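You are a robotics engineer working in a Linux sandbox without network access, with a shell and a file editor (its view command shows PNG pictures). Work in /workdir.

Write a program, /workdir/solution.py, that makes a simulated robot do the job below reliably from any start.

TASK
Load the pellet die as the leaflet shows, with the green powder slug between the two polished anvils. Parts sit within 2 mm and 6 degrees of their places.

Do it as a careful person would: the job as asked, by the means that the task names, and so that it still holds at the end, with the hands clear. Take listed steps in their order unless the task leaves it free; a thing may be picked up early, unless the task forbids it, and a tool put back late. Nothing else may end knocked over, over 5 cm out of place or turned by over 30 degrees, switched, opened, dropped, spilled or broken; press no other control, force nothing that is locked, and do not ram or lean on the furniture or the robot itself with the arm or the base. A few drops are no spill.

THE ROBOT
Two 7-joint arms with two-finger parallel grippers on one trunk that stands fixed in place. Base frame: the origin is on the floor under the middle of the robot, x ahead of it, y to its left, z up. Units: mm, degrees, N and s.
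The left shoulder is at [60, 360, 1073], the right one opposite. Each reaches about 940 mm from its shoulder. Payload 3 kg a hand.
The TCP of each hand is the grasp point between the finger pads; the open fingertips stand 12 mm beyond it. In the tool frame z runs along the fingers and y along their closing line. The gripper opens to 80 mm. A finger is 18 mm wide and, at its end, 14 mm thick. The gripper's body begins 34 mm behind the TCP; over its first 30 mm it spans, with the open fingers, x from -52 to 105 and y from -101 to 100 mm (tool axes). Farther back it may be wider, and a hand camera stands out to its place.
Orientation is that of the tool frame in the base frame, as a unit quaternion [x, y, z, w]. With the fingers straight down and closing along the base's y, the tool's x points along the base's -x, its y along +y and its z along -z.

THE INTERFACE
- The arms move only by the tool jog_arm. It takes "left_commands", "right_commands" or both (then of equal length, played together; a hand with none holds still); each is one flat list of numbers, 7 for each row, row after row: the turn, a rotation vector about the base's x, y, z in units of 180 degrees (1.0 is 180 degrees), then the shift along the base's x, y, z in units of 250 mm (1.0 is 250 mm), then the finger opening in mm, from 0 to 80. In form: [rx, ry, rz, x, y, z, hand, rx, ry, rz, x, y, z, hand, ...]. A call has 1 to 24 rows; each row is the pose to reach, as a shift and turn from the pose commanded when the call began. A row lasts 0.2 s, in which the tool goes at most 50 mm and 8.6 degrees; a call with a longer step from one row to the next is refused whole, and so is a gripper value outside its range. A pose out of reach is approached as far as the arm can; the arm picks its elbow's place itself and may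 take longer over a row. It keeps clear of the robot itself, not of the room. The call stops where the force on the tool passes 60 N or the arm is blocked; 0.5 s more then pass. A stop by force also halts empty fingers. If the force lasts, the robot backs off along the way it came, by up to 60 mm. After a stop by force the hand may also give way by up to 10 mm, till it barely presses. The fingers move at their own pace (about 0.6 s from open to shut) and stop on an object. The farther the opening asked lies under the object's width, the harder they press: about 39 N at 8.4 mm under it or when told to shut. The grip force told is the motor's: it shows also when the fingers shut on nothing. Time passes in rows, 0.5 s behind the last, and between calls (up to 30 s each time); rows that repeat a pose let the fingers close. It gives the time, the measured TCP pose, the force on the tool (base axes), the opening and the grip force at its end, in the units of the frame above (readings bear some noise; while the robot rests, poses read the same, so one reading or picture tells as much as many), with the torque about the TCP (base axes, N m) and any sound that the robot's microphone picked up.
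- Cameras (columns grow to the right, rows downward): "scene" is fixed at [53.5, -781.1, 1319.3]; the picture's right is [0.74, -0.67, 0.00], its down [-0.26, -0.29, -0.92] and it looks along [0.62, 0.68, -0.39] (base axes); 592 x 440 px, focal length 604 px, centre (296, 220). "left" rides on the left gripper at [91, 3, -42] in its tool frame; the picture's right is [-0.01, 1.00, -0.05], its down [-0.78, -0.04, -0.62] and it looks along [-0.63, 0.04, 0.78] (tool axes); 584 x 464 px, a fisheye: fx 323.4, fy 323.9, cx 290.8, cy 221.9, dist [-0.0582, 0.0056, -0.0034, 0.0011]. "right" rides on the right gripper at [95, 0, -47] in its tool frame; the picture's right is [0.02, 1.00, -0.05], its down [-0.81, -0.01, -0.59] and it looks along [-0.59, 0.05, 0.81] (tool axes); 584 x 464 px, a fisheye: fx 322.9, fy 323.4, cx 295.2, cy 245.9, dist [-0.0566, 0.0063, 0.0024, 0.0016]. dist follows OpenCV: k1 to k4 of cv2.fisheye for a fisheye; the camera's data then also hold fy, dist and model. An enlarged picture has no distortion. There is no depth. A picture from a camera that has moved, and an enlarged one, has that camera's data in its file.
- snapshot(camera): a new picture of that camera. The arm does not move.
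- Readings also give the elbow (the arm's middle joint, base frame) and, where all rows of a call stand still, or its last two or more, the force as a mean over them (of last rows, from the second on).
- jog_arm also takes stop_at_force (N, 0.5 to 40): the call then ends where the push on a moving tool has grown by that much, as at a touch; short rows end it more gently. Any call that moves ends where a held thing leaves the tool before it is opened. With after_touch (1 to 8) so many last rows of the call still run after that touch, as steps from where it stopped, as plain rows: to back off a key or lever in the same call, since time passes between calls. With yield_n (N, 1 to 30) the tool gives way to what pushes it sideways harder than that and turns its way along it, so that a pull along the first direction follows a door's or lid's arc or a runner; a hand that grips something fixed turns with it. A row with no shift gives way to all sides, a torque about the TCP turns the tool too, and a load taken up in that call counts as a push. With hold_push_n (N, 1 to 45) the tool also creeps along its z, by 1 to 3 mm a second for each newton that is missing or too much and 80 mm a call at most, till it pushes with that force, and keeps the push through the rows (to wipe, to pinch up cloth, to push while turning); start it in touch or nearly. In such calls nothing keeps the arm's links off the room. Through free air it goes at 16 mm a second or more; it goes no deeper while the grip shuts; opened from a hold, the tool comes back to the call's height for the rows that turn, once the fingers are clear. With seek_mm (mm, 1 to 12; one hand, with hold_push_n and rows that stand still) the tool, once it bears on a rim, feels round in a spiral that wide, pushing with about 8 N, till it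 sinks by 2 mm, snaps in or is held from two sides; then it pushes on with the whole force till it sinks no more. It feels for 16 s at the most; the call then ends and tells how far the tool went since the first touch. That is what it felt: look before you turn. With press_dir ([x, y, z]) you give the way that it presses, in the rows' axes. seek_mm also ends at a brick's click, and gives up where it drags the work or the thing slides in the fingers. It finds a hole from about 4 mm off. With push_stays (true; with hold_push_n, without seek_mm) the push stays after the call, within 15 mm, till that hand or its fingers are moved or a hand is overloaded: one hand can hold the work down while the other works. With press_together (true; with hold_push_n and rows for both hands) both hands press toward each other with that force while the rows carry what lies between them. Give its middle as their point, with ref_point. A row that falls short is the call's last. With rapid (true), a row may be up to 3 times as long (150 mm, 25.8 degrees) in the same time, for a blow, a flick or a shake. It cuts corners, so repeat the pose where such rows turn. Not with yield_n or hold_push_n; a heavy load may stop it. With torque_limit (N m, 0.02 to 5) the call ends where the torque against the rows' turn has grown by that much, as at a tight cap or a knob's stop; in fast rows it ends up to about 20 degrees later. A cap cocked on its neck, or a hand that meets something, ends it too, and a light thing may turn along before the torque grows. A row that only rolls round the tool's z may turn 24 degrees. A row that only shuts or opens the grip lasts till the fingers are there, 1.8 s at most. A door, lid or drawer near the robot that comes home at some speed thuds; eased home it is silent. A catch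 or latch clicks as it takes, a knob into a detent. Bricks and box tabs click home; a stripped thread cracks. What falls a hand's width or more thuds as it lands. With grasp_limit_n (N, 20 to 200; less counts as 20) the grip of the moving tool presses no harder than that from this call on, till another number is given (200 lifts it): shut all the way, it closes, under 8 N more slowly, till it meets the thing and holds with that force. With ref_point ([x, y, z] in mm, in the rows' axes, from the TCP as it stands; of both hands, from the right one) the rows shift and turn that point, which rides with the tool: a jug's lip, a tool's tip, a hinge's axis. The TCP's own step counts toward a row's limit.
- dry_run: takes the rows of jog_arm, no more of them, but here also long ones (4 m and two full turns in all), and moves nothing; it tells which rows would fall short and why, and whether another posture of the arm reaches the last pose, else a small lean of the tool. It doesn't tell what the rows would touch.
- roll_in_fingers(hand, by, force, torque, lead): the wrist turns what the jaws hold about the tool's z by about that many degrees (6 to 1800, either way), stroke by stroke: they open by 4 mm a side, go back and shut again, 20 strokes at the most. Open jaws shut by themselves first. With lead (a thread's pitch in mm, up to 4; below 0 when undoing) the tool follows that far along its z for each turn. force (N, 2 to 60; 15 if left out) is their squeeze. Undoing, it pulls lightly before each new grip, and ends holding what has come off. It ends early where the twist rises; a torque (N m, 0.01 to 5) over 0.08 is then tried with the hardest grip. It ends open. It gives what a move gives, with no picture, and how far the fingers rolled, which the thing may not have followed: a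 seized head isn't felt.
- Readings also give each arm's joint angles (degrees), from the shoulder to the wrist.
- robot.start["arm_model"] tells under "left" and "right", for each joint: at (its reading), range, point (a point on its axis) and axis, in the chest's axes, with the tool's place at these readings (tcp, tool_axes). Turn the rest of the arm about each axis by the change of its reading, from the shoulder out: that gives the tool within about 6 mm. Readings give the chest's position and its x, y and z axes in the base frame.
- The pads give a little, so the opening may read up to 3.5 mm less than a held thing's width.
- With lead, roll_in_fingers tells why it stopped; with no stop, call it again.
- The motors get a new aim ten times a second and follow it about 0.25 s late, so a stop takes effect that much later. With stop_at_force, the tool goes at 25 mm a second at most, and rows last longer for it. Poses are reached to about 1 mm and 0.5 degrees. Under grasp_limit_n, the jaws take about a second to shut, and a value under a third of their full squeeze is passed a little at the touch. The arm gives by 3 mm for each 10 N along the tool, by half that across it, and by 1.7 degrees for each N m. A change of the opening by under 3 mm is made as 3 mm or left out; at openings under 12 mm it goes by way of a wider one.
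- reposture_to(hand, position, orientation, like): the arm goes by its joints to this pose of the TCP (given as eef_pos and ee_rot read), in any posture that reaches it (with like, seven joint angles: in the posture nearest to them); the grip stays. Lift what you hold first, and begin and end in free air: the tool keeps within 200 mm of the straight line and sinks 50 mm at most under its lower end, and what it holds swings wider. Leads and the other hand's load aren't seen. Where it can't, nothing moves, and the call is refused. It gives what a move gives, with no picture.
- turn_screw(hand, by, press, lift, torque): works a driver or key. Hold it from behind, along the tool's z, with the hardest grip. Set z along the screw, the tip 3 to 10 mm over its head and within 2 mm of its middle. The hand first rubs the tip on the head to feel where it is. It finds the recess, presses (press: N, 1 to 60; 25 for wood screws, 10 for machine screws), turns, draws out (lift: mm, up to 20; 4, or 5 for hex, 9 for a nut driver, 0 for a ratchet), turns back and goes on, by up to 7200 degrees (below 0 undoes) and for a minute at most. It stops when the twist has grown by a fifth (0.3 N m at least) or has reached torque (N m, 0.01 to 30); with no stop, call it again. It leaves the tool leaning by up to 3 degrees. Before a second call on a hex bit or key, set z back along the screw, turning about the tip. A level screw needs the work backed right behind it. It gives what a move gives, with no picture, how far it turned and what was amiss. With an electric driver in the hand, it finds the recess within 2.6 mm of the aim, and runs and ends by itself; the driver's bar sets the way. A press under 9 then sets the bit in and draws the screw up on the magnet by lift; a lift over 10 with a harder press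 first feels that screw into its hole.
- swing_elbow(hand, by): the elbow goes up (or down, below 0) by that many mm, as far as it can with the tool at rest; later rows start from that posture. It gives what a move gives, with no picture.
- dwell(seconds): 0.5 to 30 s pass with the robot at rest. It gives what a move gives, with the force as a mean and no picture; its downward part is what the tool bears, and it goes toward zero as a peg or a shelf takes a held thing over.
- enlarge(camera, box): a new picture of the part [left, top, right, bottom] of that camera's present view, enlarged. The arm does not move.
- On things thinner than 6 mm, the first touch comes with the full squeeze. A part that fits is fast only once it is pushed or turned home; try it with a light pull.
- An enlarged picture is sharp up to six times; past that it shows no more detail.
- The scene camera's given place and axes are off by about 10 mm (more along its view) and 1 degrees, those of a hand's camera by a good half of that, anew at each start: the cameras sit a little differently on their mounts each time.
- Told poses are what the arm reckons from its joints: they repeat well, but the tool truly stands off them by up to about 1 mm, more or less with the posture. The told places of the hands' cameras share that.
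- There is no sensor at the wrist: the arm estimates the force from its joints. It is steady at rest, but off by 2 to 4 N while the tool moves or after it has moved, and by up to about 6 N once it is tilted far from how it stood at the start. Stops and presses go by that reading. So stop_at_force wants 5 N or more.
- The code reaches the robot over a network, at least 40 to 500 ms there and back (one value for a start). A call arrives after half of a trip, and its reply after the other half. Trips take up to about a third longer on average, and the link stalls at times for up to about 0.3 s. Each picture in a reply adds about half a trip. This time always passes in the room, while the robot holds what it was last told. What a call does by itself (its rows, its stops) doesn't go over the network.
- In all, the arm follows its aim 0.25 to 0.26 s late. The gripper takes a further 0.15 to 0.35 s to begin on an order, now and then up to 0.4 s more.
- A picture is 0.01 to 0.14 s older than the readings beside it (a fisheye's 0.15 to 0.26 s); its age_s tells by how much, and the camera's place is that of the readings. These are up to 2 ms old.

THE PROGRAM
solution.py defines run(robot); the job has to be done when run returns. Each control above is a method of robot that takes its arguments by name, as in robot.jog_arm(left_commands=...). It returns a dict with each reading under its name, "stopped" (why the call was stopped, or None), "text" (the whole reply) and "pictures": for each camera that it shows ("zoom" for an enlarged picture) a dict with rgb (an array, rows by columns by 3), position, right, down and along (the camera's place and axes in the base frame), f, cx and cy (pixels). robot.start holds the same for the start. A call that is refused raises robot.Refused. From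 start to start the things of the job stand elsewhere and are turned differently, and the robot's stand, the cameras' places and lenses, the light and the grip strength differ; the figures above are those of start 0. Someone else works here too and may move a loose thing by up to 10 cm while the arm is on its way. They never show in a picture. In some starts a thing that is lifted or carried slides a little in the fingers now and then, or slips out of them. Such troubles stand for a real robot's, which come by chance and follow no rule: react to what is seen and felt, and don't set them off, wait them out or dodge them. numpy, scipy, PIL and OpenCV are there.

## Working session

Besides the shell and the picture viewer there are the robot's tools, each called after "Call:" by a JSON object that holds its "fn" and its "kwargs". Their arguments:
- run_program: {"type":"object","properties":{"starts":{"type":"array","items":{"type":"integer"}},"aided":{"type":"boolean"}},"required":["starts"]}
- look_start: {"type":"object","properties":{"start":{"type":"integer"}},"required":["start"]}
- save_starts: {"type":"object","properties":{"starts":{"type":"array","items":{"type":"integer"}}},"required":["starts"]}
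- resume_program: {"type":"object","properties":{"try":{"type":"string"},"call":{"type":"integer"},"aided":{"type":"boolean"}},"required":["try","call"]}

Start 0 reads:
time_s: 0.0
left_eef_pos: [618.5, 230.4, 1174.2]
left_ee_rot: [0.0, 1.0, 0.0, 0.0]
left_ft_force: [0.0, 0.0, 0.0]
left_wrist_torque: [0.0, 0.0, 0.0]
left_grip_width: 80.0
left_finger_force: 0.0
left_joint angles: [7.8, 1.9, 5.3, 101.0, -0.2, 77.2, 13.1]
left_elbow: [150.0, 339.8, 1386.0]
right_eef_pos: [525.8, -182.4, 1148.4]
right_ee_rot: [0.0, 1.0, 0.0, 0.0]
right_ft_force: [0.0, 0.0, 0.0]
right_wrist_torque: [0.0, 0.0, 0.0]
right_grip_width: 80.0
right_finger_force: 0.1
right_joint angles: [14.2, -11.2, 6.2, 119.6, 1.3, 71.5, 19.9]
right_elbow: [76.0, -347.1, 1399.0]
chest position: [-0.0, -0.1, 1072.9]
chest axes: [[1.0, 0.0, 0.0], [0.0, 1.0, 0.0], [0.0, 0.0, 1.0]]
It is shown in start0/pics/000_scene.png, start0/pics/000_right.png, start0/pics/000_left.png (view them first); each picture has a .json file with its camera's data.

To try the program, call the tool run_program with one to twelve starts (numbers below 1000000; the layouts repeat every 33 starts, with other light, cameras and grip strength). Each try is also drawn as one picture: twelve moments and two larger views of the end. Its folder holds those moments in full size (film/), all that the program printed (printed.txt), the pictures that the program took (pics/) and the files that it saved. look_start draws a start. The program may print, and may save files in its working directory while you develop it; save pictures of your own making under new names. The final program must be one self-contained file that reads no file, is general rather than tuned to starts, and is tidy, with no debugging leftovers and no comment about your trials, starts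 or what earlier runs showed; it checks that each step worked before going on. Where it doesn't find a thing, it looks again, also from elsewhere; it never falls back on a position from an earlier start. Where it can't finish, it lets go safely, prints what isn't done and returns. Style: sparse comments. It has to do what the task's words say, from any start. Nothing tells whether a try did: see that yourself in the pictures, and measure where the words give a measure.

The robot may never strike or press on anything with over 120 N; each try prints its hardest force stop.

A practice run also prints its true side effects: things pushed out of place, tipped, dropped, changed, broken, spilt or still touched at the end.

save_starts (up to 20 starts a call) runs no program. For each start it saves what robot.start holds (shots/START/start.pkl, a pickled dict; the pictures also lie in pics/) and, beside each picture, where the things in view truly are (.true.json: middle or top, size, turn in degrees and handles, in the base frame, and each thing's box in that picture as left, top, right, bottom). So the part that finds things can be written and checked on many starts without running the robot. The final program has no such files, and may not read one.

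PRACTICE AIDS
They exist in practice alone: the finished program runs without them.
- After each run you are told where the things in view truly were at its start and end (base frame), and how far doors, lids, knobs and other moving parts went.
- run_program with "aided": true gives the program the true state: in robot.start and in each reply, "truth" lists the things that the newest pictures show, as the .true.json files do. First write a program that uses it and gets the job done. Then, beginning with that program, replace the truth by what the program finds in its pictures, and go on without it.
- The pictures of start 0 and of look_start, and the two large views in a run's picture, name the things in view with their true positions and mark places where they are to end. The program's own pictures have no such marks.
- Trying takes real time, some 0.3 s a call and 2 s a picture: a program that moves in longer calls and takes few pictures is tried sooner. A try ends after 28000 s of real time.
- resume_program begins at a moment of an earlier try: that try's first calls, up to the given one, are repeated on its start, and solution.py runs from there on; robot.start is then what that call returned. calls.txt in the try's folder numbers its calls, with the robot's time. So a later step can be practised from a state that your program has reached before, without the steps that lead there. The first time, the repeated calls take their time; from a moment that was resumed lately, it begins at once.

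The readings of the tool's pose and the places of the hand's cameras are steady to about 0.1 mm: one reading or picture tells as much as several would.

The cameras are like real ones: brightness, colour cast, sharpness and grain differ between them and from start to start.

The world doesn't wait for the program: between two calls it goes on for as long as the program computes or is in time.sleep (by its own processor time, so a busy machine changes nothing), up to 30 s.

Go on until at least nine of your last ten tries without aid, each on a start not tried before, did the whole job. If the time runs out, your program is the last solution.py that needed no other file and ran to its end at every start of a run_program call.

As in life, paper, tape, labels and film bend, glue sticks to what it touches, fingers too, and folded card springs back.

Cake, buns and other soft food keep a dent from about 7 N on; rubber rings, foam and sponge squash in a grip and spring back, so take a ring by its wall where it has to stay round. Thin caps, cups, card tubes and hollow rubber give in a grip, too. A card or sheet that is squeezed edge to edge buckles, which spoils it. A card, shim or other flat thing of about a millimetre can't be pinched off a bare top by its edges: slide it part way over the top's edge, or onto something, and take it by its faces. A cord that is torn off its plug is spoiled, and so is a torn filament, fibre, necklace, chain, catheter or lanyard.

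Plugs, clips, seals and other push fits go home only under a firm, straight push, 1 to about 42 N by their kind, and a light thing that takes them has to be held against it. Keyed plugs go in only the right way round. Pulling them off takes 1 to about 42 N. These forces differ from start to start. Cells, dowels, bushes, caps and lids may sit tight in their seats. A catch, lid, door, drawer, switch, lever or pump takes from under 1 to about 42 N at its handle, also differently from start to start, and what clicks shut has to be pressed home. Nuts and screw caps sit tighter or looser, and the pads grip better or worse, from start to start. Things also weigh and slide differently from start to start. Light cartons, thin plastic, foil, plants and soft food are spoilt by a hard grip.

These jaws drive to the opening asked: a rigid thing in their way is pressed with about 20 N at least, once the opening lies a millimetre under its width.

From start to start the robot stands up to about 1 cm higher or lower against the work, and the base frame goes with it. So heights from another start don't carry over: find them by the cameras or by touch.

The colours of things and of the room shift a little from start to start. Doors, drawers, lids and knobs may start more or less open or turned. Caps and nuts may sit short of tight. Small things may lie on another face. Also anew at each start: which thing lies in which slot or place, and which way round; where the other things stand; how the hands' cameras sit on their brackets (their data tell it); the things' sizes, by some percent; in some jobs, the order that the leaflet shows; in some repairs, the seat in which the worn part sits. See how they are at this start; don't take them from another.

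```bash
cd /workdir; ls -laR . | head -50; cat start0/pics/*.json; nproc; free -g; python3 -V
```

```text
.:
total 16
drwxr-xr-x  4 agent agent 4096 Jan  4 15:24 .
drwxr-xr-x 22 root  root  4096 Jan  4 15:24 ..
drwxr-xr-x  2 agent agent 4096 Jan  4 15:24 pics
drwxr-xr-x  3 agent agent 4096 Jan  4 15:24 start0

./pics:
total 8
drwxr-xr-x 2 agent agent 4096 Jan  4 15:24 .
drwxr-xr-x 4 agent agent 4096 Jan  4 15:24 ..

./start0:
total 12
drwxr-xr-x 3 agent agent 4096 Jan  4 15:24 .
drwxr-xr-x 4 agent agent 4096 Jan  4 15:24 ..
drwxr-xr-x 2 agent agent 4096 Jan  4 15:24 pics

./start0/pics:
total 1124
drwxr-xr-x 2 agent agent   4096 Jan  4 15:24 .
drwxr-xr-x 3 agent agent   4096 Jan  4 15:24 ..
-rw-r--r-- 1 agent agent    272 Jan  1  1970 000_left.json
-rw-r--r-- 1 agent agent 391330 Jan  1  1970 000_left.png
-rw-r--r-- 1 agent agent    273 Jan  1  1970 000_right.json
-rw-r--r-- 1 agent agent 362515 Jan  1  1970 000_right.png
-rw-r--r-- 1 agent agent    195 Jan  1  1970 000_scene.json
-rw-r--r-- 1 agent agent 370631 Jan  1  1970 000_scene.png
{"position": [528.1, 234.4, 1215.8], "right": [0.0051, 0.9987, 0.0512], "down": [0.7805, -0.036, 0.6241], "along": [0.6251, 0.0367, -0.7796], "f": 323.4, "cx": 290.8, "cy": 221.9, "fy": 323.9, "dist": [-0.0582, 0.0056, -0.0034, 0.0011], "model": "fisheye", "age_s": 0.214}{"position": [430.3, -182.5, 1195.8], "right": [-0.022, 0.9987, 0.0464], "down": [0.8069, -0.0098, 0.5907], "along": [0.5904, 0.0504, -0.8056], "f": 322.9, "cx": 295.2, "cy": 245.9, "fy": 323.4, "dist": [-0.0566, 0.0063, 0.0024, 0.0016], "model": "fisheye", "age_s": 0.226}{"position": [53.5, -781.1, 1319.3], "right": [0.7437, -0.6686, 0.0], "down": [-0.2614, -0.2908, -0.9204], "along": [0.6153, 0.6845, -0.391], "f": 604.4, "cx": 296.0, "cy": 220.0, "age_s": 0.106}2
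               total        used        free      shared  buff/cache   available
Mem:               3           0           3           0           0           3
Swap:              0           0           0
Python 3.13.15
```

View /workdir/start0/pics/000_scene.png

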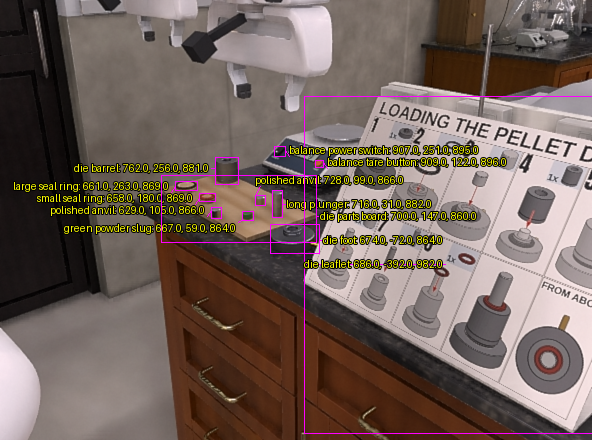

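View /workdir/start0/pics/000_right.png

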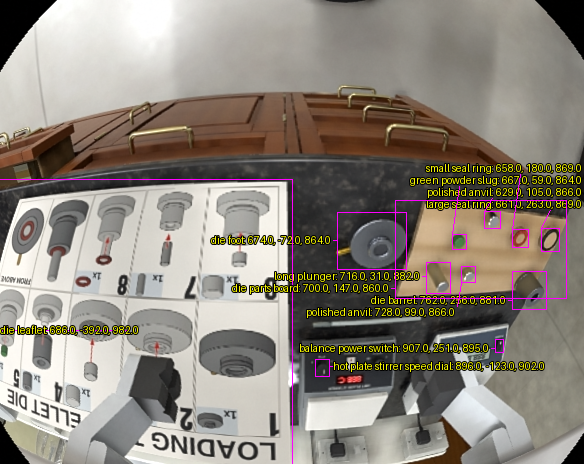

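View /workdir/start0/pics/000_left.png

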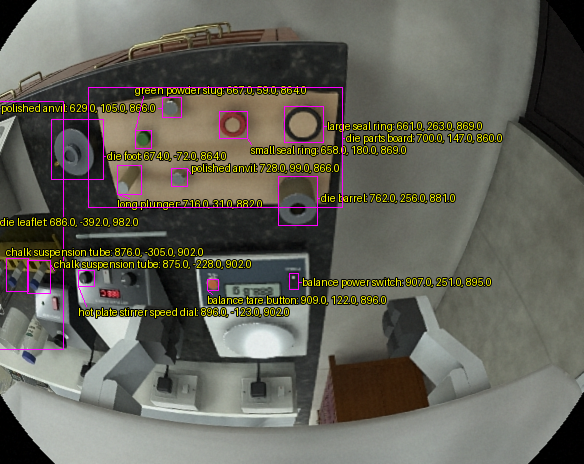

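Call:
{"fn": "save_starts", "kwargs": {"starts": [0,1,2,3,4,5,6,7,8,9,10,11,12,13,14,15,16,17,18,19]}}

```text
shots/0: start.pkl, pics/000_scene.true.json, pics/000_right.true.json, pics/000_left.true.json
shots/1: start.pkl, pics/000_scene.true.json, pics/000_right.true.json, pics/000_left.true.json
shots/2: start.pkl, pics/000_scene.true.json, pics/000_right.true.json, pics/000_left.true.json
shots/3: start.pkl, pics/000_scene.true.json, pics/000_right.true.json, pics/000_left.true.json
shots/4: start.pkl, pics/000_scene.true.json, pics/000_right.true.json, pics/000_left.true.json
shots/5: start.pkl, pics/000_scene.true.json, pics/000_right.true.json, pics/000_left.true.json
shots/6: start.pkl, pics/000_scene.true.json, pics/000_right.true.json, pics/000_left.true.json
shots/7: start.pkl, pics/000_scene.true.json, pics/000_right.true.json, pics/000_left.true.json
shots/8: start.pkl, pics/000_scene.true.json, pics/000_right.true.json, pics/000_left.true.json
shots/9: start.pkl, pics/000_scene.true.json, pics/000_right.true.json, pics/000_left.true.json
shots/10: start.pkl, pics/000_scene.true.json, pics/000_right.true.json, pics/000_left.true.json
shots/11: start.pkl, pics/000_scene.true.json, pics/000_right.true.json, pics/000_left.true.json
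shots/12: start.pkl, pics/000_scene.true.json, pics/000_right.true.json, pics/000_left.true.json
shots/13: start.pkl, pics/000_scene.true.json, pics/000_right.true.json, pics/000_left.true.json
shots/14: start.pkl, pics/000_scene.true.json, pics/000_right.true.json, pics/000_left.true.json
shots/15: start.pkl, pics/000_scene.true.json, pics/000_right.true.json, pics/000_left.true.json
shots/16: start.pkl, pics/000_scene.true.json, pics/000_right.true.json, pics/000_left.true.json
shots/17: start.pkl, pics/000_scene.true.json, pics/000_right.true.json, pics/000_left.true.json
shots/18: start.pkl, pics/000_scene.true.json, pics/000_right.true.json, pics/000_left.true.json
shots/19: start.pkl, pics/000_scene.true.json, pics/000_right.true.json, pics/000_left.true.json
```

```bash
cd /workdir; ls -R shots | head -40; cat shots/0/pics/*scene*.true.json
```

```text
shots:
0
1
10
11
12
13
14
15
16
17
18
19
2
3
4
5
6
7
8
9

shots/0:
pics
start.pkl

shots/0/pics:
000_left.json
000_left.png
000_left.true.json
000_right.json
000_right.png
000_right.true.json
000_scene.json
000_scene.png
000_scene.true.json

shots/1:
pics
start.pkl
{"time_s": 0.0, "things": [{"name": "die foot", "centre": [674.0, -72.0, 864.0], "size": [76.0, 93.0, 30.0], "yaw": -161.0, "tilt": 0, "foot_top_z": [849.0, 879.0], "box": [270, 224, 319, 253]}, {"name": "large seal ring", "centre": [661.0, 263.0, 869.0], "size": [46.0, 46.0, 5.0], "yaw": -4.0, "tilt": 0, "foot_top_z": [867.0, 871.0], "box": [175, 181, 197, 190]}, {"name": "polished anvil", "centre": [629.0, 105.0, 866.0], "size": [19.0, 19.0, 15.0], "yaw": -113.0, "tilt": 0, "foot_top_z": [859.0, 874.0], "box": [211, 207, 221, 218]}, {"name": "die barrel", "centre": [762.0, 256.0, 881.0], "size": [48.0, 48.0, 46.0], "yaw": 99.0, "tilt": 0, "foot_top_z":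 [859.0, 904.0], "box": [215, 157, 238, 184]}, {"name": "green powder slug", "centre": [667.0, 59.0, 864.0], "size": [18.0, 18.0, 11.0], "yaw": -169.0, "tilt": 0, "foot_top_z": [859.0, 870.0], "box": [242, 211, 253, 220]}, {"name": "polished anvil", "centre": [728.0, 99.0, 866.0], "size": [19.0, 19.0, 15.0], "yaw": -60.0, "tilt": 0, "foot_top_z": [859.0, 874.0], "box": [255, 195, 265, 205]}, {"name": "long plunger", "centre": [716.0, 31.0, 882.0], "size": [19.0, 19.0, 48.0], "yaw": -51.0, "tilt": 0, "foot_top_z": [859.0, 906.0], "box": [272, 190, 282, 217]}, {"name": "small seal ring", "centre": [658.0, 180.0, 869.0], "size": [32.0, 32.0, 5.0], "yaw": -7.0, "tilt": 0, "foot_top_z": [866.0, 871.0], "box": [199, 193, 215, 201]}, {"name": "die leaflet", "centre": [686.0, -392.0, 982.0], "size": [420.0, 193.0, 265.0], "yaw": -90.0, "tilt": 0, "foot_top_z": [849.0, 1114.0], "box": [304, 96, 592, 433]}, {"name": "die parts board", "centre": [700.0, 147.0, 860.0], "size": [314.0, 162.0, 21.0], "yaw": -92.0, "tilt": 0, "foot_top_z": [849.0, 870.0], "box": [161, 175, 316, 242]}, {"name": "balance power switch", "centre": [907.0, 251.0, 895.0], "handles": [[905.0, 251.0, 898.0]], "moves": "turns", "axis": [0.01, -1.0, 0.0], "pivot": [907.0, 251.0, 895.0], "now": -7.0, "shut_open": [-7.0, 7.0], "box": [274, 146, 285, 156]}, {"name": "balance tare button", "centre": [909.0, 122.0, 896.0], "handles": [[908.0, 122.0, 898.0]], "moves": "slides", "axis": [0.54, 0.0, -0.84], "now": -0.0, "shut_open": [0.0, 3.0], "box": [315, 160, 323, 167]}, {"name": "chalk suspension tube", "centre": [875.0, -228.0, 902.0], "size": [20.0, 20.0, 100.0], "yaw": -90.0, "tilt": 0, "foot_top_z": [852.0, 952.0]}, {"name": "chalk suspension tube", "centre": [876.0, -305.0, 902.0], "size": [20.0, 20.0, 100.0],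 "yaw": -90.0, "tilt": 0, "foot_top_z": [852.0, 952.0]}, {"name": "hot plate stirrer speed dial", "centre": [896.0, -123.0, 902.0], "handles": [[893.0, -123.0, 906.0]], "moves": "turns", "axis": [0.64, 0.0, -0.77], "pivot": [902.0, -123.0, 894.0], "now": 101.3, "shut_open": [0.0, 240.0]}]}
```

Call:
{"fn": "save_starts", "kwargs": {"starts": [20,21,22,23,24,25,26,27,28,29,30,31,32,33,34,35]}}

```text
shots/20: start.pkl, pics/000_scene.true.json, pics/000_right.true.json, pics/000_left.true.json
shots/21: start.pkl, pics/000_scene.true.json, pics/000_right.true.json, pics/000_left.true.json
shots/22: start.pkl, pics/000_scene.true.json, pics/000_right.true.json, pics/000_left.true.json
shots/23: start.pkl, pics/000_scene.true.json, pics/000_right.true.json, pics/000_left.true.json
shots/24: start.pkl, pics/000_scene.true.json, pics/000_right.true.json, pics/000_left.true.json
shots/25: start.pkl, pics/000_scene.true.json, pics/000_right.true.json, pics/000_left.true.json
shots/26: start.pkl, pics/000_scene.true.json, pics/000_right.true.json, pics/000_left.true.json
shots/27: start.pkl, pics/000_scene.true.json, pics/000_right.true.json, pics/000_left.true.json
shots/28: start.pkl, pics/000_scene.true.json, pics/000_right.true.json, pics/000_left.true.json
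shots/29: start.pkl, pics/000_scene.true.json, pics/000_right.true.json, pics/000_left.true.json
shots/30: start.pkl, pics/000_scene.true.json, pics/000_right.true.json, pics/000_left.true.json
shots/31: start.pkl, pics/000_scene.true.json, pics/000_right.true.json, pics/000_left.true.json
shots/32: start.pkl, pics/000_scene.true.json, pics/000_right.true.json, pics/000_left.true.json
shots/33: start.pkl, pics/000_scene.true.json, pics/000_right.true.json, pics/000_left.true.json
shots/34: start.pkl, pics/000_scene.true.json, pics/000_right.true.json, pics/000_left.true.json
shots/35: start.pkl, pics/000_scene.true.json, pics/000_right.true.json, pics/000_left.true.json
```

```bash
cd /workdir; mkdir -p dev; cat > dev/mont.py <<'E'
import sys, cv2, numpy as np
def mont(ims, cols, scale=1.0):
    ims=[cv2.resize(i,None,fx=scale,fy=scale,interpolation=cv2.INTER_AREA if scale<1 else cv2.INTER_CUBIC) for i in ims]
    h=max(i.shape[0] for i in ims); w=max(i.shape[1] for i in ims)
    rows=(len(ims)+cols-1)//cols
    out=np.zeros((rows*h,cols*w,3),np.uint8)
    for k,i in enumerate(ims):
        if i.ndim==2: i=cv2.cvtColor(i,cv2.COLOR_GRAY2BGR)
        out[k//cols*h:k//cols*h+i.shape[0],k%cols*w:k%cols*w+i.shape[1]]=i
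    return out
if __name__=='__main__':
    out=sys.argv[1]; cols=int(sys.argv[2]); sc=float(sys.argv[3])
    cv2.imwrite(out,mont([cv2.imread(f) for f in sys.argv[4:]],cols,sc))
E
python3 dev/mont.py dev/m1.png 3 1 shots/{0,1,2,3,4,5,6,7,8}/pics/000_scene.png
python3 dev/mont.py dev/m2.png 3 1 shots/{0,1,2,3,4,5,6,7,8}/pics/000_right.png
python3 dev/mont.py dev/m3.png 3 1 shots/{0,1,2,3,4,5,6,7,8}/pics/000_left.png
python3 - <<'E'
import pickle, json
s=pickle.load(open('shots/0/start.pkl','rb'))
for k,v in s.items():
    if k!='pictures': print(k,repr(v))
print({k:(v if k!='rgb' else v.shape) for k,v in s['pictures']['left'].items()})
E
```

```text
stopped None
text 'time_s: 0.0\nleft_eef_pos: [618.5, 230.4, 1174.2]\nleft_ee_rot: [0.0, 1.0, 0.0, 0.0]\nleft_ft_force: [0.0, 0.0, 0.0]\nleft_wrist_torque: [0.0, 0.0, 0.0]\nleft_grip_width: 80.0\nleft_finger_force: 0.0\nleft_joint angles: [7.8, 1.9, 5.3, 101.0, -0.2, 77.2, 13.1]\nleft_elbow: [150.0, 339.8, 1386.0]\nright_eef_pos: [525.8, -182.4, 1148.4]\nright_ee_rot: [0.0, 1.0, 0.0, 0.0]\nright_ft_force: [0.0, 0.0, 0.0]\nright_wrist_torque: [0.0, 0.0, 0.0]\nright_grip_width: 80.0\nright_finger_force: 0.1\nright_joint angles: [14.2, -11.2, 6.2, 119.6, 1.3, 71.5, 19.9]\nright_elbow: [76.0, -347.1, 1399.0]\nchest position: [-0.0, -0.1, 1072.9]\nchest axes: [[1.0, 0.0, 0.0], [0.0, 1.0, 0.0], [0.0, 0.0, 1.0]]'
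time_s 0.0
left_eef_pos [618.5, 230.4, 1174.2]
left_ee_rot [0.0, 1.0, 0.0, 0.0]
left_ft_force [0.0, 0.0, 0.0]
left_wrist_torque [0.0, 0.0, 0.0]
left_grip_width 80.0
left_finger_force 0.0
left_joint angles [7.8, 1.9, 5.3, 101.0, -0.2, 77.2, 13.1]
left_elbow [150.0, 339.8, 1386.0]
right_eef_pos [525.8, -182.4, 1148.4]
right_ee_rot [0.0, 1.0, 0.0, 0.0]
right_ft_force [0.0, 0.0, 0.0]
right_wrist_torque [0.0, 0.0, 0.0]
right_grip_width 80.0
right_finger_force 0.1
right_joint angles [14.2, -11.2, 6.2, 119.6, 1.3, 71.5, 19.9]
right_elbow [76.0, -347.1, 1399.0]
chest position [-0.0, -0.1, 1072.9]
chest axes [[1.0, 0.0, 0.0], [0.0, 1.0, 0.0], [0.0, 0.0, 1.0]]
arm_model {'left': {'at': [7.83, 1.85, 5.31, 100.99, -0.16, 77.17, 13.13], 'range': [[-164.0, 164.0], [-99.0, 99.0], [-164.0, 164.0], [6.0, 174.0], [-164.0, 164.0], [-33.0, 179.0], [-209.0, 119.0]], 'point': [[60.0, 360.0, 0.0], [60.0, 360.0, 0.0], [70.1, 358.6, 315.8], [150.4, 339.8, 313.2], [532.9, 250.5, 308.3], [532.9, 250.5, 308.3], [618.5, 230.4, 201.3]], 'axis': [[0.0, 0.0, -1.0], [0.1363, 0.9907, 0.0], [-0.032, 0.0044, -0.9995], [0.2274, 0.9738, -0.003], [-0.9493, 0.2224, 0.2221], [0.228, 0.9737, -0.0002], [0.0001, 0.0002, 1.0]], 'slides': [False, False, False, False, False, False, False], 'tcp': [618.5, 230.4, 101.3], 'tool_axes': [[-1.0, 0.0008, 0.0001], [0.0008, 1.0, -0.0002], [-0.0001, -0.0002, -1.0]]}, 'right': {'at': [14.19, -11.17, 6.19, 119.59, 1.27, 71.5, 19.85], 'range': [[-164.0, 164.0], [-99.0, 99.0], [-164.0, 164.0], [6.0, 174.0], [-164.0, 164.0], [-33.0, 179.0], [-209.0, 119.0]], 'point': [[60.0, -360.0, 0.0], [60.0, -360.0, 0.0], [0.6, -375.0, 310.0], [76.5, -346.7, 325.9], [443.0, -212.3, 282.4], [443.0, -212.3, 282.4], [525.8, -182.4, 175.5]], 'axis': [[0.0, 0.0, 1.0], [-0.2451, 0.9695, 0.0], [-0.1878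, -0.0475, 0.9811], [-0.3463, 0.9379, -0.0209], [0.892, 0.3223, -0.3169], [-0.3397, 0.9405, 0.0001], [0.0004, 0.0002, -1.0]], 'slides': [False, False, False, False, False, False, False], 'tcp': [525.8, -182.4, 75.5], 'tool_axes': [[-1.0, -0.0001, -0.0004], [-0.0001, 1.0, 0.0002], [0.0004, 0.0002, -1.0]]}}
{'position': array([ 528.1,  234.4, 1215.8]), 'right': array([0.0051, 0.9987, 0.0512]), 'down': array([ 0.7805, -0.036 ,  0.6241]), 'along': array([ 0.6251,  0.0367, -0.7796]), 'f': 323.4, 'cx': 290.8, 'cy': 221.9, 'fy': 323.9, 'dist': array([-0.0582,  0.0056, -0.0034,  0.0011]), 'model': 'fisheye', 'age_s': 0.214, 'rgb': (464, 584, 3)}
```

View /workdir/dev/m1.png

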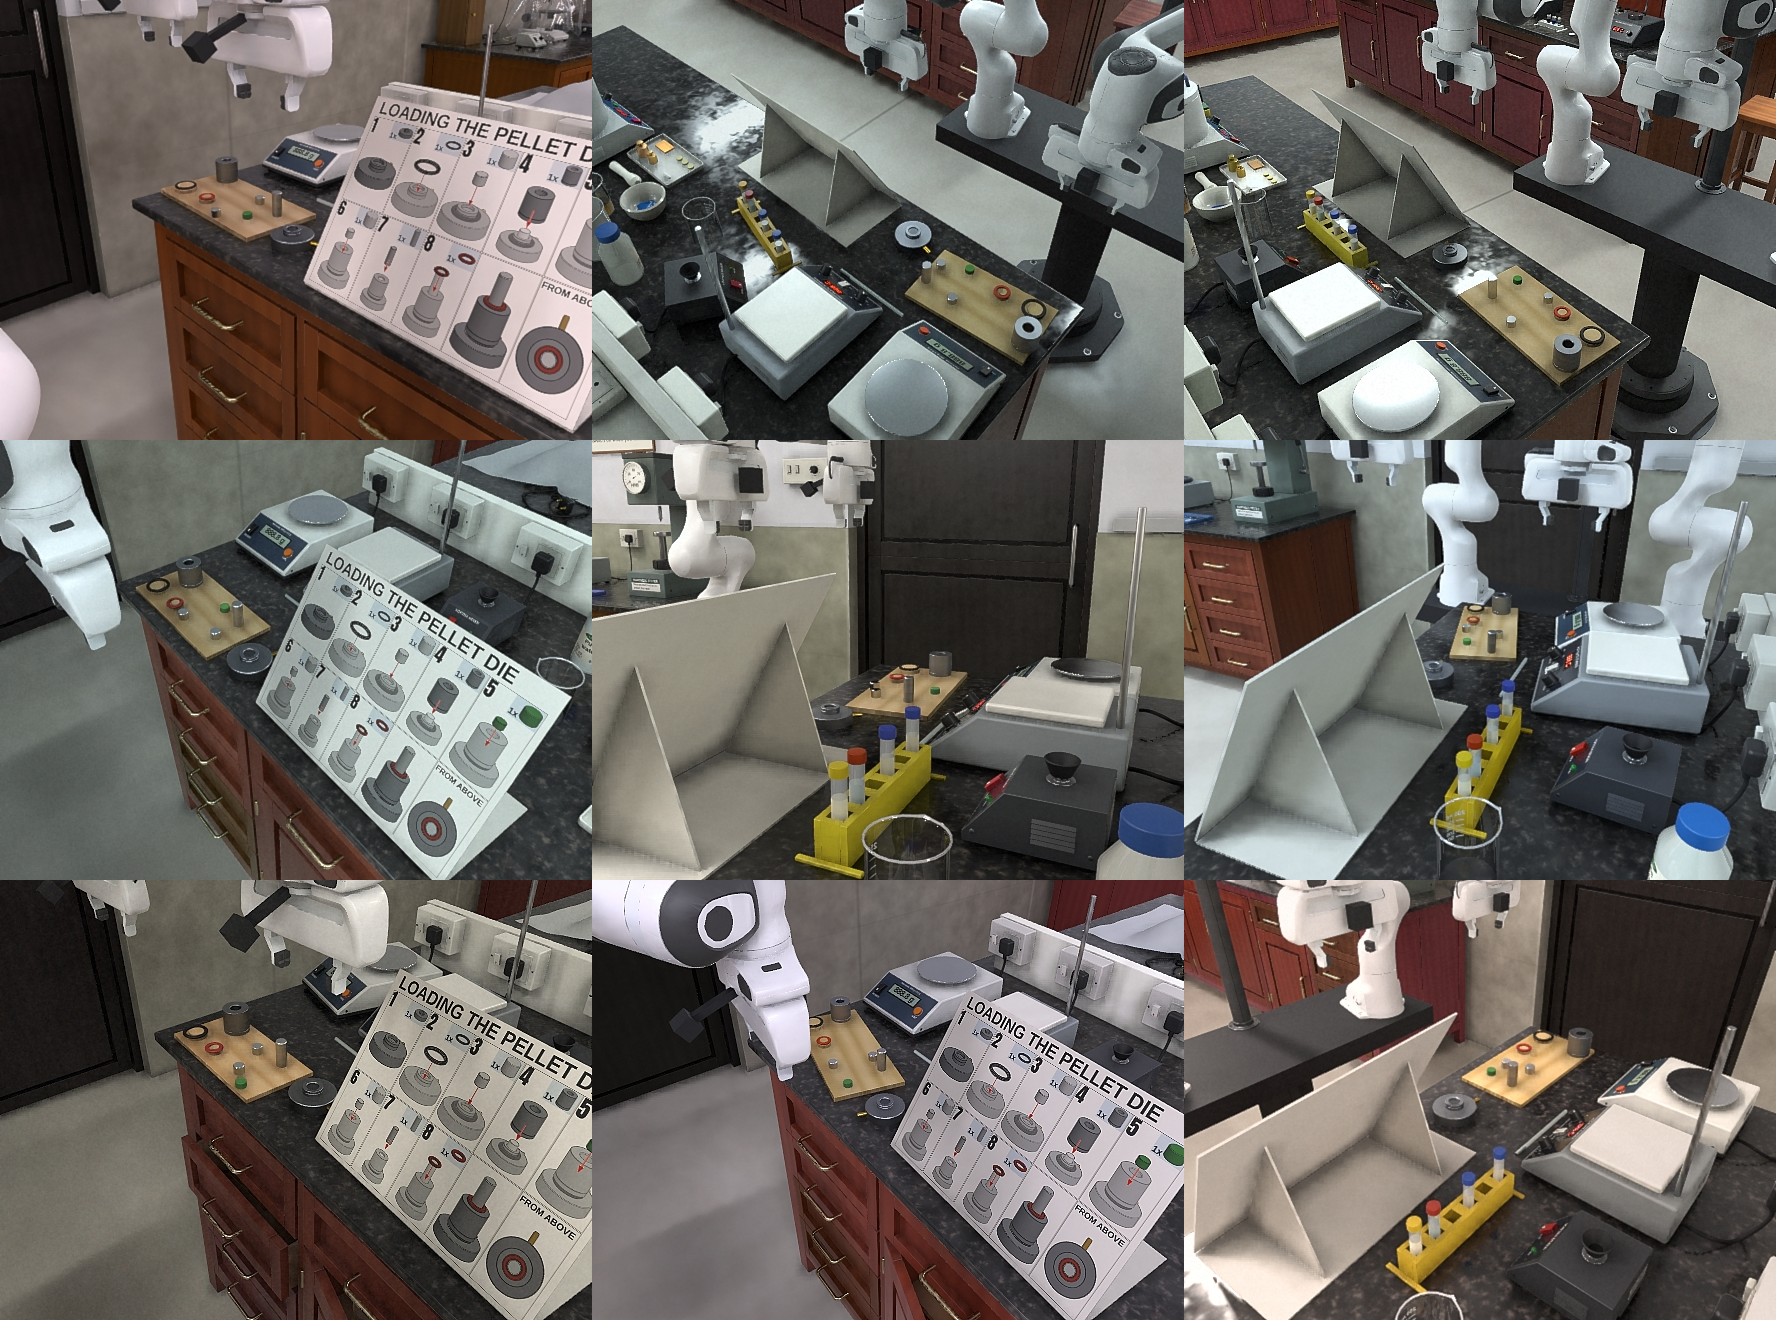

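View /workdir/dev/m2.png

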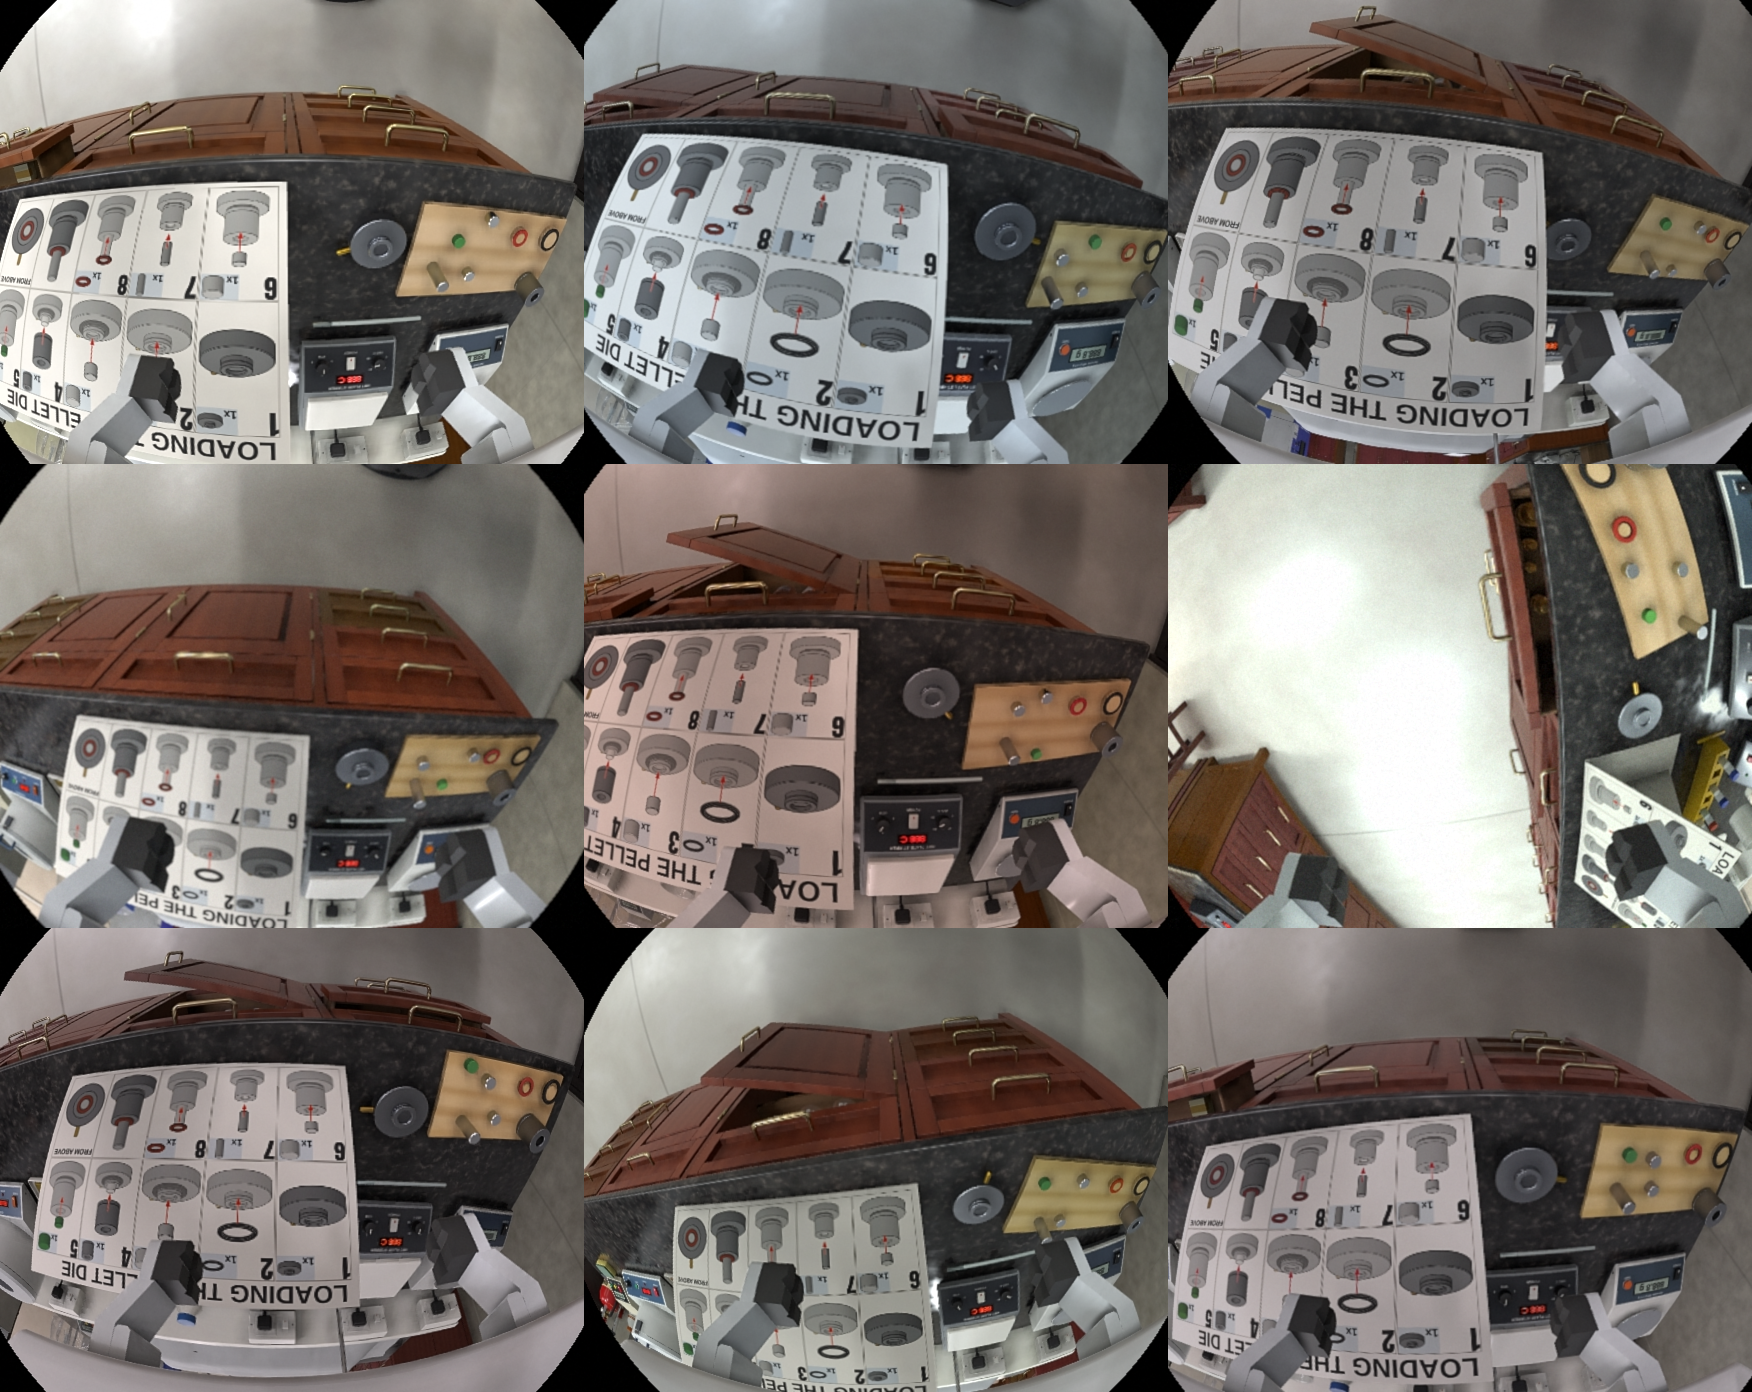

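```bash
cd /workdir; cat > dev/truth.py <<'E'
import json,glob,pickle
def truth(s):
    T={}
    for f in glob.glob(f'/workdir/shots/{s}/pics/*.true.json'):
        for t in json.load(open(f))['things']:
            T[(t['name'],tuple(t['centre']))]=t
    return list(T.values())
E
python3 - <<'E'
import sys,pickle; sys.path.insert(0,'dev')
from truth import truth
names=['die foot','large seal ring','small seal ring','die barrel','polished anvil','green powder slug','long plunger','die parts board','die leaflet']
import numpy as np
alln=set()
for n in names:
    A=[]
    for s in range(36):
        for t in truth(s):
            alln.add(t['name'])
            if t['name']==n: A.append(t['centre']+t['size']+[t['yaw'],t['tilt']]+t['foot_top_z'])
    A=np.array(A); print(n,len(A)); print('  min',A.min(0).tolist()); print('  max',A.max(0).tolist())
print(alln)
for s in range(36):
    st=pickle.load(open(f'shots/{s}/start.pkl','rb'))
    T={t['name']:t for t in truth(s)}
    f=T['die foot']; b=T['die parts board']; l=T['die leaflet']
    print(s,[round(x) for x in st['left_eef_pos']],[round(x) for x in st['right_eef_pos']],f['centre'][:2],f['yaw'],f['foot_top_z'],b['centre'][:2],b['yaw'],l['centre'][:2],l['yaw'])
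E
```

```text
die foot 36
  min [621.0, -279.0, 858.0, 74.0, 91.0, 29.0, -163.0, 0.0, 843.0, 873.0]
  max [826.0, 30.0, 876.0, 87.0, 106.0, 34.0, 177.0, 0.0, 859.0, 893.0]
large seal ring 36
  min [412.0, -106.0, 863.0, 44.0, 44.0, 5.0, -179.0, 0.0, 860.0, 865.0]
  max [774.0, 351.0, 881.0, 52.0, 52.0, 5.0, 179.0, 6.0, 879.0, 884.0]
small seal ring 36
  min [484.0, -74.0, 863.0, 31.0, 31.0, 5.0, -172.0, 0.0, 860.0, 865.0]
  max [768.0, 271.0, 881.0, 37.0, 37.0, 5.0, 177.0, 0.0, 879.0, 883.0]
die barrel 36
  min [378.0, -48.0, 876.0, 46.0, 46.0, 44.0, -177.0, 0.0, 852.0, 900.0]
  max [852.0, 384.0, 895.0, 54.0, 54.0, 52.0, 146.0, 0.0, 870.0, 921.0]
polished anvil 72
  min [527.0, -154.0, 860.0, 18.0, 18.0, 15.0, -170.0, 0.0, 852.0, 869.0]
  max [836.0, 242.0, 878.0, 22.0, 22.0, 17.0, 179.0, 0.0, 870.0, 886.0]
green powder slug 36
  min [595.0, -93.0, 858.0, 18.0, 18.0, 11.0, -172.0, 0.0, 852.0, 865.0]
  max [848.0, 202.0, 876.0, 21.0, 21.0, 13.0, 176.0, 0.0, 870.0, 882.0]
long plunger 36
  min [604.0, -142.0, 877.0, 18.0, 18.0, 46.0, -168.0, 0.0, 852.0, 901.0]
  max [880.0, 168.0, 896.0, 22.0, 22.0, 54.0, 174.0, 0.0, 870.0, 923.0]
die parts board 33
  min [669.0, -37.0, 853.0, 277.0, 139.0, 20.0, -105.0, 0.0, 843.0, 864.0]
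  max [810.0, 248.0, 871.0, 324.0, 162.0, 24.0, -73.0, 0.0, 859.0, 883.0]
die leaflet 33
  min [625.0, -572.0, 975.0, 420.0, 193.0, 265.0, -99.0, 0.0, 843.0, 1108.0]
  max [853.0, -280.0, 992.0, 420.0, 193.0, 265.0, -82.0, 0.0, 859.0, 1125.0]
{'die parts board', 'hot plate stirrer', 'small seal ring', 'balance power switch', 'glass rod', 'chalk suspension tube', 'settled oxide tube', 'hot plate stirrer heat dial', 'yellow tube rack', 'die foot', 'die barrel', 'hot plate stirrer speed dial', 'polished anvil', 'green powder slug', 'die leaflet', 'wax tube', 'balance', 'balance tare button', 'balance pan', 'long plunger', 'large seal ring', 'hot plate stirrer power switch'}
0 [618, 230, 1174] [526, -182, 1148] [674.0, -72.0] -161.0 [849.0, 879.0] [700.0, 147.0] -92.0 [686.0, -392.0] -90.0
1 [586, 156, 1133] [573, -346, 1176] [682.0, -169.0] -14.0 [855.0, 889.0] [734.0, 47.0] -87.0 [688.0, -485.0] -94.0
2 [504, 144, 1200] [515, -373, 1134] [706.0, -221.0] 143.0 [845.0, 875.0] [735.0, 46.0] -99.0 [662.0, -489.0] -95.0Traceback (most recent call last):
  File "<stdin>", line 17, in <module>
KeyError: 'die leaflet'
```

```bash
cd /workdir; python3 - <<'E'
import sys,pickle; sys.path.insert(0,'dev')
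from truth import truth
import numpy as np
for s in range(36):
    st=pickle.load(open(f'shots/{s}/start.pkl','rb'))
    T={t['name']:t for t in truth(s)}
    g=lambda n:(tuple(int(x) for x in T[n]['centre'][:2]),int(T[n]['yaw'])) if n in T else None
    f=T['die foot']
    print(s,[round(x) for x in st['left_eef_pos']],[round(x) for x in st['right_eef_pos']],'F',g('die foot'),f['foot_top_z'][0],f['size'][0],'B',g('die parts board'),'L',g('die leaflet'),'bar',g('die barrel')[0], st['left_ee_rot']==[0,1,0,0], st['chest position'][2])
E
python3 dev/mont.py dev/m3.png 4 0.75 shots/{0,1,2,3,4,5,6,7,8,9,10,11}/pics/000_left.png
```

```text
0 [618, 230, 1174] [526, -182, 1148] F ((674, -72), -161) 849.0 76.0 B ((700, 147), -92) L ((686, -392), -90) bar (762, 256) True 1072.9
1 [586, 156, 1133] [573, -346, 1176] F ((682, -169), -14) 855.0 85.0 B ((734, 47), -87) L ((688, -485), -94) bar (761, 170) True 1073.1
2 [504, 144, 1200] [515, -373, 1134] F ((706, -221), 143) 845.0 77.0 B ((735, 46), -99) L ((662, -489), -95) bar (790, 159) True 1073.0
3 [509, 73, 1188] [447, -320, 1167] F ((749, -226), -104) 850.0 85.0 B ((761, -13), -91) L None bar (794, 76) True 1073.0
4 [554, 130, 1178] [515, -273, 1181] F ((653, -202), -56) 852.0 75.0 B ((730, 3), -92) L ((625, -514), -97) bar (761, 117) True 1072.9
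5 [550, 177, 1155] [568, -282, 1203] F ((741, -18), 108) 857.0 79.0 B None L None bar (378, -48) False 1072.9
6 [590, 222, 1148] [609, -231, 1209] F ((759, -92), 175) 859.0 87.0 B ((754, 123), -96) L ((756, -387), -98) bar (801, 196) True 1072.9
7 [637, 268, 1136] [516, -112, 1138] F ((740, -5), 79) 859.0 76.0 B ((778, 217), -99) L ((820, -295), -86) bar (829, 342) False 1072.9
8 [524, 326, 1108] [610, -131, 1184] F ((743, -14), -11) 858.0 86.0 B ((745, 230), -89) L ((773, -303), -85) bar (800, 343) False 1073.1
9 [507, 139, 1100] [520, -321, 1189] F ((621, -174), 130) 851.0 83.0 B ((682, 70), -97) L ((669, -470), -95) bar (717, 155) True 1072.9
10 [518, 340, 1161] [619, -175, 1192] F ((743, 30), -32) 854.0 83.0 B ((757, 248), -78) L ((800, -284), -84) bar (766, 384) True 1073.1
11 [567, 373, 1194] [620, -204, 1176] F ((711, -13), 138) 858.0 74.0 B ((779, 232), -93) L ((818, -280), -86) bar (812, 318) False 1073.1
12 [590, 264, 1179] [631, -290, 1202] F ((739, -79), -25) 849.0 77.0 B ((712, 152), -83) L ((756, -361), -88) bar (744, 262) False 1073.0
13 [566, 143, 1187] [590, -271, 1197] F ((826, -149), 118) 850.0 78.0 B ((767, 49), -80) L ((826, -424), -85) bar (785, 173) False 1072.9
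14 [603, 269, 1141] [527, -315, 1167] F ((765, -174), -51) 843.0 85.0 B ((768, 71), -96) L ((783, -463), -82) bar (807, 150) False 1073.0
15 [629, 240, 1139] [586, -360, 1128] F ((734, -154), 136) 843.0 85.0 B ((712, 93), -80) L ((671, -430), -95) bar (728, 220) True 1072.9
16 [585, 148, 1179] [544, -329, 1098] F ((746, -194), -102) 851.0 83.0 B ((718, 38), -84) L ((718, -475), -93) bar (732, 147) True 1072.8
17 [636, 250, 1190] [479, -229, 1130] F ((686, -102), -163) 844.0 81.0 B ((682, 159), -88) L ((753, -378), -84) bar (724, 246) False 1073.0
18 [662, 56, 1114] [506, -365, 1110] F ((690, -279), 95) 846.0 74.0 B ((756, -37), -103) L ((723, -572), -99) bar (832, 60) False 1072.9
19 [524, 263, 1127] [655, -160, 1156] F ((779, 6), -106) 843.0 77.0 B ((769, 225), -94) L ((781, -292), -84) bar (798, 355) True 1073.0
20 [662, 210, 1158] [520, -289, 1110] F ((764, -176), -146) 851.0 83.0 B ((711, 73), -83) L ((748, -448), -90) bar (756, 162) True 1072.8
21 [574, 225, 1107] [581, -254, 1120] F ((666, -117), -45) 852.0 85.0 B ((669, 114), -90) L ((705, -422), -90) bar (719, 200) True 1073.1
22 [473, 107, 1193] [452, -261, 1100] F ((763, -169), 71) 844.0 81.0 B None L ((780, -465), -88) bar (826, 171) False 1072.8
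23 [597, 275, 1173] [541, -238, 1157] F ((767, -125), 119) 843.0 81.0 B ((793, 123), -81) L ((833, -401), -89) bar (796, 226) True 1072.8
24 [626, 96, 1177] [417, -318, 1201] F ((695, -267), 129) 854.0 86.0 B ((766, -24), -97) L None bar (819, 72) True 1073.1
25 [624, 168, 1118] [501, -257, 1172] F ((748, -158), -2) 853.0 74.0 B ((759, 74), -73) L ((801, -456), -91) bar (752, 190) False 1073.0
26 [607, 297, 1174] [560, -214, 1162] F ((791, -34), -118) 847.0 79.0 B ((810, 208), -82) L ((853, -326), -87) bar (823, 343) True 1073.0
27 [593, 186, 1164] [507, -234, 1178] F ((707, -104), 115) 856.0 80.0 B ((764, 134), -93) L ((749, -386), -94) bar (809, 249) False 1073.0
28 [467, 263, 1156] [605, -233, 1097] F ((742, -2), -24) 849.0 75.0 B None L ((816, -303), -89) bar (852, 352) True 1072.9
29 [618, 252, 1119] [550, -266, 1112] F ((646, -54), -89) 857.0 87.0 B ((688, 150), -105) L ((668, -384), -95) bar (741, 242) False 1072.7
30 [594, 228, 1124] [488, -272, 1138] F ((651, -137), 76) 856.0 86.0 B ((758, 105), -93) L ((704, -429), -93) bar (801, 213) True 1073.0
31 [503, 304, 1142] [593, -142, 1118] F ((756, 3), -108) 857.0 79.0 B ((788, 239), -81) L ((831, -283), -87) bar (804, 352) False 1072.9
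32 [550, 288, 1138] [595, -247, 1144] F ((799, -72), 177) 858.0 85.0 B ((794, 170), -95) L ((851, -352), -82) bar (827, 286) False 1073.1
33 [487, 269, 1141] [540, -251, 1166] F ((674, -72), -161) 849.0 76.0 B ((700, 147), -92) L ((686, -392), -90) bar (762, 256) True 1072.9
34 [635, 163, 1164] [559, -269, 1109] F ((682, -168), -14) 855.0 85.0 B ((734, 48), -87) L ((688, -484), -94) bar (761, 171) False 1073.0
35 [613, 104, 1168] [488, -266, 1127] F ((706, -221), 143) 845.0 77.0 B ((735, 46), -99) L ((662, -489), -95) bar (790, 159) True 1072.9
```

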